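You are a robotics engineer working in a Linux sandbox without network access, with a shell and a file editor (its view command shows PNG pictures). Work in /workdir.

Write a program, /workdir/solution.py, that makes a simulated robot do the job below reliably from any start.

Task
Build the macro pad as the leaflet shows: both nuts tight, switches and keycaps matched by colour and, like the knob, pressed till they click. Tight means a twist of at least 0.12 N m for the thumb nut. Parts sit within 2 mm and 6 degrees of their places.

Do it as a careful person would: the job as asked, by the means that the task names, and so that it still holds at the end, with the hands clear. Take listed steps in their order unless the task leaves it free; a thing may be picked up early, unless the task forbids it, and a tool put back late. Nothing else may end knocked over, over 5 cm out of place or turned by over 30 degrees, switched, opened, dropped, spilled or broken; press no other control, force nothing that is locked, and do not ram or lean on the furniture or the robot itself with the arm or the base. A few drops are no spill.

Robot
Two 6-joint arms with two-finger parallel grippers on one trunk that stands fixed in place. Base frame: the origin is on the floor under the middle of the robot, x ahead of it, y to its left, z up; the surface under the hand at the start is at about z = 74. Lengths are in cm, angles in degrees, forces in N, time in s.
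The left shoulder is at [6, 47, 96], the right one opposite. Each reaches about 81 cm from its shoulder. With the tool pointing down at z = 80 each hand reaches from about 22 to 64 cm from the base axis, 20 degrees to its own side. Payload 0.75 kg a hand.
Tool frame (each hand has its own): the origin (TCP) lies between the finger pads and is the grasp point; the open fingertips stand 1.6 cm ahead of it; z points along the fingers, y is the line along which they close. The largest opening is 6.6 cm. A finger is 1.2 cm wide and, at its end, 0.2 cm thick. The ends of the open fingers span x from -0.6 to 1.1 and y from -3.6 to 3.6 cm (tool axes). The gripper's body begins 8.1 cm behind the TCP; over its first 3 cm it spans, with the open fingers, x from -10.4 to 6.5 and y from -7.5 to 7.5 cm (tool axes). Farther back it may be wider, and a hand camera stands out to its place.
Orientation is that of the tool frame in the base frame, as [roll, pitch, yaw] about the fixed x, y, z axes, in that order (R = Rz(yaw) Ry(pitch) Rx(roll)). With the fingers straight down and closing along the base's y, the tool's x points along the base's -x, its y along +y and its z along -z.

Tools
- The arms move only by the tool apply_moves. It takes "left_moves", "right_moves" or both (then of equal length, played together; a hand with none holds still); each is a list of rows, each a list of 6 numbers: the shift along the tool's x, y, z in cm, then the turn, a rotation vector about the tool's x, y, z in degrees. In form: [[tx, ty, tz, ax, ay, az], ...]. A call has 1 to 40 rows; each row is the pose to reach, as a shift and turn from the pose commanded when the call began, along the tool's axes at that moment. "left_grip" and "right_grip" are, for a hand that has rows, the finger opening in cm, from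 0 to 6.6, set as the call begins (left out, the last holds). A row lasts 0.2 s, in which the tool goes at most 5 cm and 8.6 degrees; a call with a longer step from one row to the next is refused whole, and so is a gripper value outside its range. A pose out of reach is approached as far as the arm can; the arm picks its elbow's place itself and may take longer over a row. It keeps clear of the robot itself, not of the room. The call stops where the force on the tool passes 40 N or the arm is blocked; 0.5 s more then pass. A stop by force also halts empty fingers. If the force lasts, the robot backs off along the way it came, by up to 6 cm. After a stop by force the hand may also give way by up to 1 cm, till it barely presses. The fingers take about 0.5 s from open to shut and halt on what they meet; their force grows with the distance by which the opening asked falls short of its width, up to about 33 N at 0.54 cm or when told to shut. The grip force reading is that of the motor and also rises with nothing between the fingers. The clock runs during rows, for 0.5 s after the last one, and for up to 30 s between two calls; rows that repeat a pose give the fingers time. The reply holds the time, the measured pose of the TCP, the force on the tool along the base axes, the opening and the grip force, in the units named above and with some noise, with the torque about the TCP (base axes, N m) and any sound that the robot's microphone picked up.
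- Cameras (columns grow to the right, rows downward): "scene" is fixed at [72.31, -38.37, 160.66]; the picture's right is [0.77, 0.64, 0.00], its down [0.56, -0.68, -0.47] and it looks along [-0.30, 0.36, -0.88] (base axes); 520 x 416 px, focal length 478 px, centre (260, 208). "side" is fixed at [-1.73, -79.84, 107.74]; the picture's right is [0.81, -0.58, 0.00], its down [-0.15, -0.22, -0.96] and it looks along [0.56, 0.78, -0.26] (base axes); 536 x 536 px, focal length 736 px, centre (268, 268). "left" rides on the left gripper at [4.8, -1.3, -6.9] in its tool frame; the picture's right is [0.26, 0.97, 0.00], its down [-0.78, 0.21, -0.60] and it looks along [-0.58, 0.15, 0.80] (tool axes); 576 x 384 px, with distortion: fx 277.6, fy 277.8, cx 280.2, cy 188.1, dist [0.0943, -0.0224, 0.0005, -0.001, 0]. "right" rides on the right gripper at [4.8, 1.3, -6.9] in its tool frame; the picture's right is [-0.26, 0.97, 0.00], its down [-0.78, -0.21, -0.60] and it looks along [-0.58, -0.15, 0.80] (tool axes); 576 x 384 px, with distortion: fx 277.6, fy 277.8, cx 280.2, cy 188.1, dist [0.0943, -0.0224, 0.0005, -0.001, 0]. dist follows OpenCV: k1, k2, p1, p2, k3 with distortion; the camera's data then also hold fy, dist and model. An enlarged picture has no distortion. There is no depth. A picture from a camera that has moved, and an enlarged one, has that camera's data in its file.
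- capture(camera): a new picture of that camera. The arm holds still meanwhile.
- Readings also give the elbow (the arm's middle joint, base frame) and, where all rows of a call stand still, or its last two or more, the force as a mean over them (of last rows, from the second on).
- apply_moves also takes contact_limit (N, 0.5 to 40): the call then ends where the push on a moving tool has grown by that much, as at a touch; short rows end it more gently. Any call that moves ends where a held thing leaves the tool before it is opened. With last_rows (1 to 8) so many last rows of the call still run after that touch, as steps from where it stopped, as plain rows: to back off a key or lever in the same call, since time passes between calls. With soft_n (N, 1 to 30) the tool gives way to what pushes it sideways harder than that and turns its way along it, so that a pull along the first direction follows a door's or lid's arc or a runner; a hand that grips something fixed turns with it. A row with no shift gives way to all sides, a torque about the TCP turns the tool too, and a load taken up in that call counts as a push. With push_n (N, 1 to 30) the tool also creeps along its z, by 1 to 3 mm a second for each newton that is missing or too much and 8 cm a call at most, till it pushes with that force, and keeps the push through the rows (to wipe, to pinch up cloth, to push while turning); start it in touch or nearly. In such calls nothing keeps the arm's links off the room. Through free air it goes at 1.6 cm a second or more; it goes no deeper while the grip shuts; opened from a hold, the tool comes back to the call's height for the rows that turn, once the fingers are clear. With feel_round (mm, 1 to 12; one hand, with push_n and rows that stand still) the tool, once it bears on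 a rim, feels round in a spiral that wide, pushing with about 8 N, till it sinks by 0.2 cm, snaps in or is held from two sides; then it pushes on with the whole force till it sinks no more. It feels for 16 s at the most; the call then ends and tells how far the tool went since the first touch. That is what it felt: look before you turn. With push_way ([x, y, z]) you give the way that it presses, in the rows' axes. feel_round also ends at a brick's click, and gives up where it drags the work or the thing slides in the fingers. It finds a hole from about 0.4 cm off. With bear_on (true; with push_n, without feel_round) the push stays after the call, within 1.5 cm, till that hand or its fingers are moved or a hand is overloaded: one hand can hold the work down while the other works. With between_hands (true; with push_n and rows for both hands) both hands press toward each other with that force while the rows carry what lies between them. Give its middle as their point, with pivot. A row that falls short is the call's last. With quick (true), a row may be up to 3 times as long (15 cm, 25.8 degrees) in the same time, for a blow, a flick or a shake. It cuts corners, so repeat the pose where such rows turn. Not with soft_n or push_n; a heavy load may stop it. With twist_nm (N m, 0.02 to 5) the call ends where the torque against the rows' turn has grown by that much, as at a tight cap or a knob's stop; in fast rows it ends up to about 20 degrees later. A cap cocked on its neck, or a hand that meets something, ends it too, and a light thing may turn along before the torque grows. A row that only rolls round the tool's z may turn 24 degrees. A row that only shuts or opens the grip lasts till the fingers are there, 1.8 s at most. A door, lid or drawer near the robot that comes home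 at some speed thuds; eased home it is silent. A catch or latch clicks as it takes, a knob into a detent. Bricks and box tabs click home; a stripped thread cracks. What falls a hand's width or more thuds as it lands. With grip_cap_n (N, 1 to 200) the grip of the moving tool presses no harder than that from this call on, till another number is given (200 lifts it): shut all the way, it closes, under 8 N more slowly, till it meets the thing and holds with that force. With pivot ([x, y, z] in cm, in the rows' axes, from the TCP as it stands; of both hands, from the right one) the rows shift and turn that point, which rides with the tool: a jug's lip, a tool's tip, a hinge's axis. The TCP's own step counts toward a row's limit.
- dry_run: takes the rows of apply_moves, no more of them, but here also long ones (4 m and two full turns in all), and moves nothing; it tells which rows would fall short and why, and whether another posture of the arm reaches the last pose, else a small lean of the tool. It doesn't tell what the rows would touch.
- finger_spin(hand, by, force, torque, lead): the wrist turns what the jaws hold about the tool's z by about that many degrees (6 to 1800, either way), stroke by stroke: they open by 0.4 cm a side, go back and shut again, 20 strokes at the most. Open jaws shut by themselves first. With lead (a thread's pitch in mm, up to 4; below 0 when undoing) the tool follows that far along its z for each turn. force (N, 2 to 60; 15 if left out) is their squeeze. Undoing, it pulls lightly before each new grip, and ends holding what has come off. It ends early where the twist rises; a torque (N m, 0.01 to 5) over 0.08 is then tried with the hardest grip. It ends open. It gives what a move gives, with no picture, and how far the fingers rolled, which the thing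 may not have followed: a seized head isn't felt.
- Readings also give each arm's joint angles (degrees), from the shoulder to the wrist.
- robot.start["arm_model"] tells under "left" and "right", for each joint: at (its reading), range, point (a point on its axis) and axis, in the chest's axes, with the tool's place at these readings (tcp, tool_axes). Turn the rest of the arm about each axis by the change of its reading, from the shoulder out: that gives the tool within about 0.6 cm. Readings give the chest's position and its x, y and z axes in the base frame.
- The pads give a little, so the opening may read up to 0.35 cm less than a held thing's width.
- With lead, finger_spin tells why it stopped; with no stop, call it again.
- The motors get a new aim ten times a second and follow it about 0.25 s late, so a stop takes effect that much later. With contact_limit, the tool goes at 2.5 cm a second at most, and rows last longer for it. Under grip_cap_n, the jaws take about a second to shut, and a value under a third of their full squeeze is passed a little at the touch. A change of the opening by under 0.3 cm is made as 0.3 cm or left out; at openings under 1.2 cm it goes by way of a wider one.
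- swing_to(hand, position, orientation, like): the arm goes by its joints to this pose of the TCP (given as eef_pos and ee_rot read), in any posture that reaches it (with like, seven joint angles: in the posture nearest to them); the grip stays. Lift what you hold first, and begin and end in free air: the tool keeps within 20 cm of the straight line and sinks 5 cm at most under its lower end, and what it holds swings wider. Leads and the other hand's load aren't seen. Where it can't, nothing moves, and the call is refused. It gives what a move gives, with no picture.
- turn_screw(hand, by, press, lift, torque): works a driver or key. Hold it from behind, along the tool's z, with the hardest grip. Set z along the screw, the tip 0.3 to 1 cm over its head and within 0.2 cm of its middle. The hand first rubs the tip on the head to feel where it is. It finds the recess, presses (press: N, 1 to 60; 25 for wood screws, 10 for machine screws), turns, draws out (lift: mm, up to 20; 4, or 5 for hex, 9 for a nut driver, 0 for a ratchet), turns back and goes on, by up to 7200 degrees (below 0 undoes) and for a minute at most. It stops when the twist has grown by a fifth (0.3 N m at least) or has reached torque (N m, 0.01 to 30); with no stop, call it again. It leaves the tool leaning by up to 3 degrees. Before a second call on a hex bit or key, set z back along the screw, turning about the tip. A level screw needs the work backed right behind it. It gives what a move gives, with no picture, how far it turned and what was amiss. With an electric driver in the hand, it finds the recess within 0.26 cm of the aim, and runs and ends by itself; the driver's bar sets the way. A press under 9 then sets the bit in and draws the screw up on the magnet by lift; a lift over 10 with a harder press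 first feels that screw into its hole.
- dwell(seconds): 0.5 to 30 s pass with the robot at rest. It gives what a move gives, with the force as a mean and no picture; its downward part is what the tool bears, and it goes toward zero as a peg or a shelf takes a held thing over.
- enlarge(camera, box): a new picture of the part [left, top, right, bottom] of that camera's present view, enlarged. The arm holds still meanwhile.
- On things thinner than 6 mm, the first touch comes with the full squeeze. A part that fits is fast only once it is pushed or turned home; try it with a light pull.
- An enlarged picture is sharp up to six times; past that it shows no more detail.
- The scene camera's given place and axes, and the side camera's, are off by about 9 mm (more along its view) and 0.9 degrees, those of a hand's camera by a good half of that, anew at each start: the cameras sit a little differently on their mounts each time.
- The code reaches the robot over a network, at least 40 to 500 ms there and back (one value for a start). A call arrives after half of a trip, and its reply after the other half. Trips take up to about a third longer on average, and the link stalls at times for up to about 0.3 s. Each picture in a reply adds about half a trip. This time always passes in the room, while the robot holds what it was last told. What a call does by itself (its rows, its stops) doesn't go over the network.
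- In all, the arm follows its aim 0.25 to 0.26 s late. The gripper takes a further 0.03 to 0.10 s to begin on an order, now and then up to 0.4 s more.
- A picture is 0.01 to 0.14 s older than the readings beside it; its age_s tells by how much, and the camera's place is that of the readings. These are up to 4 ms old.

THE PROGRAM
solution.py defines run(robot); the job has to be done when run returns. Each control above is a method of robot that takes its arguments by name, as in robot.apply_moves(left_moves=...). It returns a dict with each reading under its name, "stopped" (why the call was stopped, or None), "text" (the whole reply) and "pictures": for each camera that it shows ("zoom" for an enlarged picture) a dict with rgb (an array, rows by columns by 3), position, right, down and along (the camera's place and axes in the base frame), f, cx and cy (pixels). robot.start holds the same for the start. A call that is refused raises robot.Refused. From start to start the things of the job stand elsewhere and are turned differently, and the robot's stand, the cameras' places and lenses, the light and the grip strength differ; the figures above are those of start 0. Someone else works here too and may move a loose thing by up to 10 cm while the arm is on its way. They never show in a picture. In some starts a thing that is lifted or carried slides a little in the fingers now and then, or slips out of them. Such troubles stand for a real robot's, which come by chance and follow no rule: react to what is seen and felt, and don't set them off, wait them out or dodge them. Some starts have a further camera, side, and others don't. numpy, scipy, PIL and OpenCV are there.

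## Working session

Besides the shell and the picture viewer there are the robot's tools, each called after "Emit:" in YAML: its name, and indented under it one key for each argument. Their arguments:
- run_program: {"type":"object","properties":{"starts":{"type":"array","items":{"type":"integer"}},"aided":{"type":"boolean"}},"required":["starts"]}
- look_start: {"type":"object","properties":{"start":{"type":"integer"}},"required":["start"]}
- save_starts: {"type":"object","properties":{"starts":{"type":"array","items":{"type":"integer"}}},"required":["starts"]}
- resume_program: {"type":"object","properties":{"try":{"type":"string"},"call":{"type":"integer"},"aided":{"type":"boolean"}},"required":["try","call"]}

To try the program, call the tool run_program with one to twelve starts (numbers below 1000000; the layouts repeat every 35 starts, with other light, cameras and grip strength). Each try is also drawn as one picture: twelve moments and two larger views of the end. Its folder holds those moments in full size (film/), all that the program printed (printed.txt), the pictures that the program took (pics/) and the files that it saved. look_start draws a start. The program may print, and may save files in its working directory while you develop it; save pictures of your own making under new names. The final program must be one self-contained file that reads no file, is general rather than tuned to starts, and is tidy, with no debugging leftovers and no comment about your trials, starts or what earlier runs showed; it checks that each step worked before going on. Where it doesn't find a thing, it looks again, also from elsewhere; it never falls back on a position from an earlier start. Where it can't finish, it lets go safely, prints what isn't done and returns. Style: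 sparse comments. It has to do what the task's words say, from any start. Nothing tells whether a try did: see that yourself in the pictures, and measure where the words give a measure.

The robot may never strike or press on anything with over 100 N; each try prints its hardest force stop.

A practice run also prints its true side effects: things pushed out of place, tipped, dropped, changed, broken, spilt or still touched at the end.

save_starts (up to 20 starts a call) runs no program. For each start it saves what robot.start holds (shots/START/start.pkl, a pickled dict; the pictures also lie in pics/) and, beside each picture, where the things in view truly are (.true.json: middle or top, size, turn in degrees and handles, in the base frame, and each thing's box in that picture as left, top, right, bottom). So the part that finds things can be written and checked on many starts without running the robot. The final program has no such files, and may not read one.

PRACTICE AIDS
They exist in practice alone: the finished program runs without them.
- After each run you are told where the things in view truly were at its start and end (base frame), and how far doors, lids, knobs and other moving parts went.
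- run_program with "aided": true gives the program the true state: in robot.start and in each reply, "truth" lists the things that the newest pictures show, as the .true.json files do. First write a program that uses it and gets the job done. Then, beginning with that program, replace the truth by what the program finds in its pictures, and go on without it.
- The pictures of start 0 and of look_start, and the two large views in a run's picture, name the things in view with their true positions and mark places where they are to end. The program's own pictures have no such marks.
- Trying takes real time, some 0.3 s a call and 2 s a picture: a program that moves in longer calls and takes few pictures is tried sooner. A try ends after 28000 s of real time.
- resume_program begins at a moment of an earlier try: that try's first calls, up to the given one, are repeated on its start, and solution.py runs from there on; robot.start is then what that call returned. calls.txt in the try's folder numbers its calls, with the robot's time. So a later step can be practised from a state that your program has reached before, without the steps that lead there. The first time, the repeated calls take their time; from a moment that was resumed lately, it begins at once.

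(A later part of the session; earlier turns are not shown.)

```bash
cd /workdir; wc -l src/*.py; cat tools/sub.py tools/show.sh
```

```text
    88 src/a_math.py
   182 src/b_shapes.py
   177 src/c_fit.py
   232 src/d_arm.py
   148 src/e_world.py
   124 src/f_move.py
   392 src/g_find.py
   368 src/h_handle.py
   116 src/i_tow.py
   272 src/j_build.py
  2099 total
def sub(f,a,b):
    f={'a':'a_math','b':'b_shapes','c':'c_fit','d':'d_arm','e':'e_world','f':'f_move','g':'g_find','h':'h_handle','i':'i_build'}.get(f,f)
    f=f if '.' in f else f'/workdir/src/{f}.py'
    s=open(f).read();assert s.count(a)==1,(f,a[:60],s.count(a));open(f,'w').write(s.replace(a,b))
def swap(f,start,end,new):
    f={'a':'a_math','b':'b_shapes','c':'c_fit','d':'d_arm','e':'e_world','f':'f_move','g':'g_find','h':'h_handle','i':'i_build'}.get(f,f)
    f=f if '.' in f else f'/workdir/src/{f}.py'
    s=open(f).read();assert s.count(start)==1,(f,start,s.count(start));a=s.index(start);b=s.index(end,a+1) if end else len(s);open(f,'w').write(s[:a]+new+s[b:])
show () 
{ 
    awk -v a=$2 -v b=$3 '{if($1+0>0 && $2 ~ /s$/)n=$1} n>=a && n<=b' runs/$1/log.txt | cut -c1-210
}
brief () { awk -v a=$2 -v b=$3 '{if($1+0>0 && $2 ~ /s$/)n=$1} n>=a && n<=b {if($0 ~ />> take|>> put_down|^!!|DROP|>> hunt|INSPECT (switch|cap|nut|knob)|== STEP|grip=0.00/ || ($0 ~ /stray|identify/ && $0 !~ /wide/)) print n": "$0}' runs/$1/log.txt | grep -v "RNG\|NCALL" | sed 's/  */ /g; s/\[[-0-9. ]*\] \[\([-0-9. ]*\)\]$/\1/' | cut -c1-150; }
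```

```bash
cd /workdir; cat src/a_math.py src/b_shapes.py src/c_fit.py
```

```text
import copy
import functools
import itertools

import cv2
import numpy as np
from scipy.ndimage import distance_transform_edt, map_coordinates, maximum_filter, minimum_filter
from scipy.spatial import ConvexHull
from scipy.spatial.transform import Rotation

TABLE = 74.0
UP = np.array([0.0, 0.0, 1.0])


# ---------------------------------------------------------------- geometry

def turn(vector):
    return cv2.Rodrigues(np.radians(np.asarray(vector, float)))[0]


def turn_of(R):
    return np.degrees(Rotation.from_matrix(R[:3, :3]).as_rotvec())


def frame(p=(0, 0, 0), R=None):
    M = np.eye(4)
    M[:3, 3] = p
    if R is not None:
        M[:3, :3] = R[:3, :3]
    return M


def flat(x, y, z=TABLE, yaw=0.0):
    return frame((x, y, z), turn((0, 0, yaw)))


def lifted(M, height):
    return frame((0, 0, height)) @ M


def inv(M):
    return frame(-M[:3, :3].T @ M[:3, 3], M[:3, :3].T)


def apply(M, points):
    return np.asarray(points, float) @ M[:3, :3].T + M[:3, 3]


def step(six):
    return frame(six[:3], turn(six[3:]))


def gap(A, B):
    """Shift and turn from A to B, in A's axes."""
    D = inv(A) @ B
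    return np.r_[D[:3, 3], turn_of(D)]


def yaw_of(M):
    return np.degrees(np.arctan2(M[1, 0] - M[0, 1], M[0, 0] + M[1, 1]))


def tilt_of(M):
    return np.degrees(np.arccos(np.clip(M[2, 2], -1, 1)))


def wrap(angle, period=360.0):
    return (angle + period / 2) % period - period / 2


def norm(v):
    return float(np.linalg.norm(v))


def unit(v):
    v = np.asarray(v, float)
    return v / (np.linalg.norm(v, axis=-1, keepdims=True) + 1e-12)


def planar(points):
    """Places on the table, as complex numbers."""
    return np.asarray(points)[..., 0] + 1j * np.asarray(points)[..., 1]


def margin(spots, centre, axis, half):
    """Distance of planar spots from a rectangle."""
    local = (spots - centre) / axis
    return np.hypot(np.maximum(np.abs(local.real) - half[0], 0), np.maximum(np.abs(local.imag) - half[1], 0))
# ---------------------------------------------------------------- shapes of the parts

class Shape:
    """Edges with the normals of their two faces, and convex solids that hide what is behind."""

    def __init__(self):
        self.edges, self.solids, self.arrays = [], [], None
        self.points = np.zeros((0, 3))

    def table(self):
        if self.arrays is None:
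            self.arrays = [np.array(column) for column in zip(*self.edges)]
        return self.arrays

    def line(self, a, b, n1=UP, n2=UP, sharp=True):
        self.edges.append((np.array(a, float), np.array(b, float), n1, n2, sharp))

    def paint(self, ring, normal=UP):
        for a, b in zip(ring, np.roll(ring, -1, 0)):
            self.line(a, b, normal, normal)
        return self

    def solid(self, *rings):
        planes = ConvexHull(np.vstack(rings)).equations
        self.solids.append(np.unique(planes.round(5), axis=0))
        self.points = np.vstack([self.points, *rings])
        return self

    def body(self, *rings, convex=True, foot=True):
        """A body through rings that run anticlockwise, from the bottom up."""
        sides = [unit(np.cross(np.roll(lo + hi, -1, 0) - lo - hi, hi - lo)) for lo, hi in zip(rings, rings[1:])]
        faces = [np.tile(-UP, (len(rings[0]), 1)), *sides, np.tile(UP, (len(rings[0]), 1))]
        for k, ring in enumerate(rings):
            for i, (a, b) in enumerate(zip(ring, np.roll(ring, -1, 0))):
                if k or foot:
                    self.line(a, b, faces[k][i], faces[k + 1][i], faces[k][i] @ faces[k + 1][i] < 0.95)
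                if k < len(sides):
                    self.line(a, rings[k + 1][i], sides[k][i - 1], sides[k][i], sides[k][i - 1] @ sides[k][i] < 0.8)
        return self.solid(*rings) if convex else self

    def joined(self, other, pose, own=True, new=True):
        """Both shapes as one, with the edges of this one, of the new one, or both."""
        shape, R = Shape(), pose[:3, :3]
        edges = [(apply(pose, a), apply(pose, b), R @ n1, R @ n2, sharp) for a, b, n1, n2, sharp in other.edges]
        shape.edges = self.edges * own + edges * new
        shape.solids = self.solids + [planes @ inv(pose) for planes in other.solids]
        shape.points = np.vstack([self.points, apply(pose, other.points)])
        return shape

    def distance(self, points):
        return np.min([(points @ planes[:, :3].T + planes[:, 3]).max(-1) for planes in self.solids], 0)


def polygon(corners, z):
    return np.array([(x, y, z) for x, y in corners], float)


def oblong(x0, x1, y0, y1, z):
    return polygon([(x0, y0), (x1, y0), (x1, y1), (x0, y1)], z)


def square(half, z, at=(0, 0), cut=0.0):
    h, c = half, half - cut
    corners = [(-c, -h), (c, -h), (h, -c), (h, c), (c, h), (-c, h), (-h, c), (-h, -c)]
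    return polygon(corners if cut else corners[::2], z) + (*at, 0)


def circle(radius, z, at=(0, 0), sides=24):
    angles = np.linspace(0, 2 * np.pi, sides, endpoint=False)
    return polygon(zip(at[0] + radius * np.cos(angles), at[1] + radius * np.sin(angles)), z)


SEATS = {'red': (-3.9, 1.6), 'orange': (-1.3, 1.6), 'yellow': (1.3, 1.6), 'green': (-3.9, -1.6),
         'blue': (-1.3, -1.6), 'purple': (1.3, -1.6), 'pink': (3.9, -1.6)}
ENCODER, STUDS = (3.9, 1.6), ((-6.4, 0.0), (6.4, 0.0))
FLOOR, RIM, DECK, STUD_TOP = 1.2, 1.8, 2.3, 3.3
PAD_X, TIP_Z = 0.36, 1.665


def case_shape():
    long, wide, x, y, notch, usb = 7.8, 3.3, 5.36, 2.66, 1.51, (-4.07, -2.95)
    shape = Shape().body(oblong(-long, long, -wide, wide, 0.2), oblong(-long, long, -wide, wide, 0.79))
    shape.solid(oblong(-long, long, -wide, wide, 0.2), oblong(-long, long, -wide, wide, FLOOR))
    for wall in ([(-long, -wide), (-notch, -wide), (-notch, -y), (-x, -y), (-x, y), (usb[0], y), (usb[0], wide), (-long, wide)],
                 [(usb[1], y), (-notch, y), (-notch, wide), (usb[1], wide)],
                 [(long, wide), (notch, wide), (notch, y), (x, y), (x, -y), (notch, -y), (notch, -wide), (long, -wide)]):
        shape.body(polygon(wall, FLOOR), polygon(wall, RIM), convex=False)
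    for block in ((-long, -x, -wide, wide), (x, long, -wide, wide), (-long, -notch, -wide, -y), (notch, long, -wide, -y),
                  (notch, long, y, wide), (usb[1], -notch, y, wide), (-long, usb[0], y, wide)):
        shape.solid(oblong(*block, 0.2), oblong(*block, RIM))
    for x0, x1, side in ((-notch, notch, wide), (-notch, notch, -wide), (*usb, wide)):
        shape.line((x0, side, FLOOR), (x1, side, FLOOR))
    for at in STUDS:
        shape.body(circle(0.25, RIM, at, 12), circle(0.25, 3.18, at, 12), circle(0.15, STUD_TOP, at, 12))
    return shape


def encoder_shape():
    shape = Shape().body(square(0.66, 0.5, ENCODER), square(0.66, 1.17, ENCODER))
    return shape.body(circle(0.3, 1.17, ENCODER, 16), circle(0.3, 2.45, ENCODER, 16), circle(0.22, 2.57, ENCODER, 16))


def board_shape():
    shape = encoder_shape().body(oblong(-5.3, 5.3, -2.6, 2.6, 0.03), oblong(-5.3, 5.3, -2.6, 2.6, 0.5))
    for x, y in SEATS.values():
        for dx, dy in ((0.4, 0), (0, 0.4), (-0.4, 0), (0, -0.4)):
            shape.paint(circle(0.135, 0.5, (x + dx, y + dy), 8))
    return shape.body(oblong(-3.94, -3.12, 2.6, 3.06, 0.06), oblong(-3.94, -3.12, 2.6, 3.06, 0.28))


def plate_shape():
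    shape = Shape().body(oblong(-7.4, 7.4, -2.9, 2.9, 0.015), oblong(-7.4, 7.4, -2.9, 2.9, 0.5))
    for at in SEATS.values():
        shape.paint(square(1.09, 0.5, at))
    for at in STUDS:
        shape.paint(circle(0.288, 0.5, at, 12))
    return shape.paint(square(0.82, 0.5, ENCODER))


def hollows_shape():
    """The edges that show inside the plate's holes."""
    shape = Shape()
    for at, half in [(at, 0.72) for at in SEATS.values()] + [(ENCODER, 0.82)]:
        top, foot = square(half, DECK, at), square(half, RIM, at)
        shape.paint(top).paint(foot).paint(square(half, RIM - 0.1, at))
        for a, b in zip(top, foot):
            shape.line(a, b)
    return shape


def stem_shape():
    a, t = 0.2, 0.065
    cross = [(a, -t), (a, t), (t, t), (t, a), (-t, a), (-t, t), (-a, t), (-a, -t), (-t, -t), (-t, -a), (t, -a), (t, -t)]
    shape = Shape().body(polygon(cross, 1.15), polygon(cross, 1.5), convex=False, foot=False)
    shape.solid(oblong(-a, a, -t, t, 1.15), oblong(-a, a, -t, t, 1.5)).solid(oblong(-t, t, -a, a, 1.15), oblong(-t, t, -a, a, 1.5))
    return shape.paint(square(0.341, 1.155))


def switch_shape():
    shape = stem_shape().body(square(0.6, 0, cut=0.045), square(0.7, 0.11, cut=0.055), square(0.7, 0.485, cut=0.055))
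    shape.body(square(0.78, 0.485), square(0.78, 0.595))
    return shape.body(square(0.757, 0.595, cut=0.085), square(0.757, 0.85, cut=0.085), square(0.59, 1.15, cut=0.085))


def cap_shape():
    shape = Shape().body(square(0.9, 0.02, cut=0.077), square(0.9, 0.47, cut=0.077), square(0.707, 1.15, cut=0.072))
    return shape.paint(square(0.765, 0.02, cut=0.07), -UP).paint(square(0.4, 0.04, cut=0.08), -UP)


def nut_shape():
    shape = Shape().body(circle(0.89, 0.05), circle(0.89, 0.925), circle(0.844, 1.0))
    return shape.paint(circle(0.289, 1.0, sides=12)).paint(circle(0.37, 0.05, sides=12), -UP)


def knob_shape():
    shape = Shape().body(circle(0.95, 0.05), circle(0.95, 1.38)).paint(circle(0.33, 0.01, sides=12), -UP)
    return shape.body(circle(0.92, 1.38), circle(0.92, 1.58), circle(0.84, 1.66), foot=False)


def knurled(shape, radius, top):
    lines = Shape()
    for a, b in zip(circle(radius, 0.15, sides=10), circle(radius, top, sides=10)):
        lines.line(a, b, unit(a * (1, 1, 0)), unit(a * (1, 1, 0)))
    return shape.joined(lines, np.eye(4))


def finger_shape(opening, extra=0.0):
    shape, grow = Shape(), np.array([-extra, extra])
    for side in (1, -1):
        root, tip = (sorted(side * (opening / 2 + grow + y)) for y in ((0.551, 2.781), (-0.004, 0.175)))
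        shape.body(oblong(*grow + (-2.158, 1.997), *root, -4.1), oblong(*grow + (-0.132, 0.862), *tip, TIP_Z + extra))
    shape.edges = [(*edge[:4], False) for edge in shape.edges if max(edge[0][2], edge[1][2]) > 0]
    return shape


SHAPES = {'case': case_shape(), 'board': board_shape(), 'plate': plate_shape(), 'switch': switch_shape(),
          'cap': cap_shape(), 'nut': nut_shape(), 'knob': knob_shape(), 'stem': stem_shape(),
          'tray': Shape().solid(oblong(-6.5, 6.5, -12.2, 12.2, 0), oblong(-6.5, 6.5, -12.2, 12.2, 1.3))}
KNURLED = {'nut': knurled(SHAPES['nut'], 0.89, 0.85), 'knob': knurled(SHAPES['knob'], 0.95, 1.3)}
BENEATH = hollows_shape().joined(SHAPES['case'], np.eye(4)).joined(encoder_shape(), frame(FLOOR * UP))


# ---------------------------------------------------------------- fitting shapes to pictures

class Picture:
    def __init__(self, data):
        self.rgb = np.ascontiguousarray(data['rgb'])
        self.f, self.c = data['f'], np.array([data['cx'], data['cy']]) - 0.5
        self.size = np.array(self.rgb.shape[1::-1])
        gain = np.clip(150 / (np.percentile(self.rgb[::4, ::4].max(2), 80) + 1), 1, 3)
        smooth = cv2.GaussianBlur(np.minimum(self.rgb * np.float32(gain / 255), 1), (0, 0), 0.7)
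        self.lab = cv2.cvtColor(smooth, cv2.COLOR_RGB2Lab)
        self.blockers, self.known, self.maps = [], [], {}

    def project(self, points):
        return self.f * points[..., :2] / np.maximum(points[..., 2:], 0.1) + self.c

    def ray(self, pixel):
        pixel = np.asarray(pixel, float)
        return np.concatenate([(pixel - self.c) / self.f, np.ones(pixel.shape[:-1] + (1,))], -1)

    def inside(self, pixels, margin=0):
        return np.all((pixels >= margin) & (pixels <= self.size - 1 - margin), -1)

    def read(self, pixels, image=None):
        maps = np.asarray(pixels, np.float32).reshape(len(pixels), -1, 2)
        values = cv2.remap(self.lab if image is None else image, maps, None, cv2.INTER_LINEAR,
                           borderMode=cv2.BORDER_REPLICATE)
        return values.reshape(np.shape(pixels)[:-1] + values.shape[2:])


def hidden(points, blockers, slack=0.03):
    """Which points (camera frame) lie behind one of the (shape, pose) pairs."""
    out = np.zeros(len(points), bool)
    for shape, pose in blockers:
        back = inv(pose)
        eye, rays = back[:3, 3], points @ back[:3, :3].T
        for planes in shape.solids:
            room = -(planes[:, :3] @ eye + planes[:, 3] + slack)
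            rate = rays @ planes[:, :3].T
            hit = room / np.where(np.abs(rate) < 1e-9, 1e-9, rate)
            enter = np.where(rate < 0, hit, 0).max(1)
            leave = np.where(rate >= 0, hit, 1).min(1)
            out |= enter < np.minimum(leave, 1)
    return out


def outline(pic, shape, pose, spacing=5.0, blockers=()):
    """Sample points on the edges that the picture should show, with their edge's number."""
    a, b, n1, n2, sharp = shape.table()
    eye = inv(pose)[:3, 3]
    sight = unit(eye - (a + b) / 2)
    f1, f2 = (n1 * sight).sum(1), (n2 * sight).sum(1)
    shown = np.flatnonzero((np.maximum(f1, f2) > np.where(sharp, 0.08, 0)) & (sharp | (f1 * f2 <= 0)))
    length = np.linalg.norm(pic.project(apply(pose, a[shown])) - pic.project(apply(pose, b[shown])), axis=1)
    total = np.cumsum(np.minimum(length, 3000))
    marks = np.arange(spacing / 2, total[-1] if len(total) else 0, spacing)
    slot = np.searchsorted(total, marks)
    edge = shown[slot]
    share = (total[slot] - marks) / np.minimum(length, 3000)[slot]
    points = a[edge] + (b - a)[edge] * share[:, None]
    seen = apply(pose, points)
    keep = pic.inside(pic.project(seen), 3) & (seen[:, 2] > 1)
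    keep[keep] = ~hidden(seen[keep], [(shape, pose), *pic.blockers, *blockers])
    return points[keep], unit(b - a)[edge[keep]], edge[keep]


def across(pic, pose, points, tangents):
    pixels = pic.project(apply(pose, points))
    along = unit(pic.project(apply(pose, points + 0.01 * tangents)) - pixels)
    return pixels, along, np.c_[-along[:, 1], along[:, 0]]


def find_edges(pic, pixels, along, normal, reach, count=3):
    """The strongest colour steps across each sample: their offsets and strengths."""
    stride = max(1.0, reach / 14)
    offsets = np.arange(-np.ceil(reach / stride) - 2, np.ceil(reach / stride) + 3) * stride
    grid = (pixels[:, None, None] + offsets[None, :, None, None] * normal[:, None, None]
            + np.array([-2.0, 0, 2.0])[None, None, :, None] * along[:, None, None])
    profile = pic.read(grid).mean(2) * (0.8, 1, 1)
    slope = np.linalg.norm(profile[:, 2:] - profile[:, :-2], axis=2)
    left, mid, right = slope[:, :-2], slope[:, 1:-1], slope[:, 2:]
    peak = np.where((mid >= left) & (mid > right), mid, 0)
    fine = offsets[2:-2] + stride * np.clip(0.5 * (left - right) / np.minimum(left + right - 2 * mid, -1e-6), -0.5, 0.5)
    best = np.argsort(-peak, 1)[:, :count]
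    return np.take_along_axis(fine, best, 1), np.take_along_axis(peak, best, 1)


class Fit:
    def __init__(self, pose, info=None, score=0.0, count=0):
        self.pose, self.info, self.score, self.count = pose, info, score, count

    def turned(self, angle):
        both = np.kron(np.eye(2), turn((0, 0, angle)))
        return Fit(self.pose @ flat(0, 0, 0, angle), both.T @ self.info @ both, self.score, self.count)


def fit(pic, shape, pose, spread, reach=0.3, blockers=(), prior=None, spacing=5.0):
    """Refine a pose (camera frame). Spread: how far it may lie from the prior, in its own axes."""
    prior = pose if prior is None else prior
    stiff = np.diag(1 / np.asarray(spread, float) ** 2)
    scale = pic.f / norm(pose[:3, 3])
    last = max(2.5, 0.035 * scale)
    span = max(reach * scale, last)
    for span in np.geomspace(span, last, 2 + int(np.log(span / last) / 0.45)):
        points, tangents, _ = outline(pic, shape, pose, spacing, blockers)
        if len(points) < 12:
            return Fit(pose)
        pixels, along, normal = across(pic, pose, points, tangents)
        offset, strength = find_edges(pic, pixels, along, normal, span)
        trust = strength ** 2 / (strength ** 2 + 9.0) * (strength / (strength.max(1, keepdims=True) + 1e-6)) ** 0.5
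        target = (pixels * normal).sum(1)[:, None] + offset
        for width in np.array([0.6, 0.45, 0.35, 0.3]) * span:
            seen = apply(pose, points)
            miss = target - (pic.project(seen) * normal).sum(1)[:, None]
            weight = trust * np.exp(-0.5 * (miss / width) ** 2)
            weight = weight / (weight.sum(1, keepdims=True) + 0.15)
            pull = pic.f / seen[:, 2:] * np.c_[normal, -(normal * seen[:, :2]).sum(1) / seen[:, 2]] @ pose[:3, :3]
            J = np.c_[pull, np.radians(np.cross(points, pull))]
            noise = (2.0 * width) ** 2 * max(1.0, len(points) / 150)
            info = (J * weight.sum(1)[:, None]).T @ J / noise
            push = J.T @ (weight * miss).sum(1) / noise + stiff @ gap(pose, prior)
            pose = pose @ step(np.linalg.solve(info + stiff, push))
    match = (trust * np.exp(-0.5 * (miss / (0.5 * last)) ** 2)).max(1)
    return Fit(pose, info, float(match.mean()), len(points))


def cells(pic, shape, pose, shrink, spacing, blockers=()):
    """Direction, row and column of an outline's samples in the edge maps."""
    pixels, _, normal = across(pic, pose, *outline(pic, shape, pose, spacing * shrink, blockers)[:2])
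    u, v = np.round((pixels + 0.5) / shrink - 0.5).astype(int).T
    return np.round(np.arctan2(normal[:, 1], normal[:, 0]) * 8 / np.pi).astype(int) % 8, v, u


def known_edges(pic, shrink):
    known = np.zeros((8, *(pic.size[::-1] // shrink).astype(int) + 2), bool)
    for shape, pose in pic.known:
        known[cells(pic, shape, pose, shrink, 0.8)] = True
    return maximum_filter(known, 3, mode='wrap')


def edge_maps(pic, shrink):
    """Edge strength across each of eight directions, saturated and widened; edges of known things are left out."""
    small = cv2.resize(pic.lab, None, fx=1 / shrink, fy=1 / shrink, interpolation=cv2.INTER_AREA) * np.float32((0.8, 1, 1))
    gx, gy = (cv2.Sobel(small, cv2.CV_32F, *d, scale=0.25) for d in ((1, 0), (0, 1)))
    xx, xy, yy = (gx * gx).sum(2), (gx * gy).sum(2), (gy * gy).sum(2)
    maps = []
    for angle in np.arange(8) * np.pi / 8:
        power = xx * np.cos(angle) ** 2 + xy * np.sin(2 * angle) + yy * np.sin(angle) ** 2
        share = (power / (xx + yy + 1e-6)) ** 3
        maps.append(cv2.GaussianBlur((share * power / (power + 30)).astype(np.float32), (0, 0), 0.8))
    return np.array(maps) * (1 - np.float32(0.75) * known_edges(pic, shrink)[:, :len(small), :small.shape[1]])


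def search(pic, shape, poses, radius, spread, grain=0.1, tries=3, blockers=()):
    """Slide the outlines of the poses over the picture; refine the best places. Best fit first."""
    scale = pic.f / norm(poses[0][:3, 3])
    shrink = max(1.0, round(2 * grain * scale) / 2)
    n = int(np.ceil(radius * scale / shrink))
    if shrink not in pic.maps:
        pic.maps[shrink] = edge_maps(pic, shrink)
    maps = np.pad(pic.maps[shrink], ((0, 0), (n + 1, n + 1), (n + 1, n + 1)))
    windows = np.lib.stride_tricks.sliding_window_view(maps, (2 * n + 1, 2 * n + 1), (1, 2))
    peaks = []
    for pose in poses:
        way, v, u = cells(pic, shape, pose, shrink, 2.5, blockers)
        if len(way) < 12:
            continue
        score = windows[way, v + 1, u + 1].mean(0)
        rows, columns = np.nonzero(score >= cv2.dilate(score, np.ones((5, 5))))
        for k in np.argsort(-score[rows, columns])[:tries]:
            sight = pic.ray(pic.project(pose[:3, 3]) + shrink * (np.array([columns[k], rows[k]]) - n))
            peaks.append((score[rows[k], columns[k]], len(way), frame(unit(sight) * norm(pose[:3, 3]), pose)))
    usual = np.median([peak[1] for peak in peaks] or [1])
    peaks.sort(key=lambda peak: -peak[0] * min(1, peak[1] / usual))
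    fits = [fit(pic, shape, pose, spread, 2.5 * grain, blockers) for _, _, pose in peaks[:tries]]
    return sorted(fits, key=lambda f: -f.score) or [Fit(poses[0])]
```

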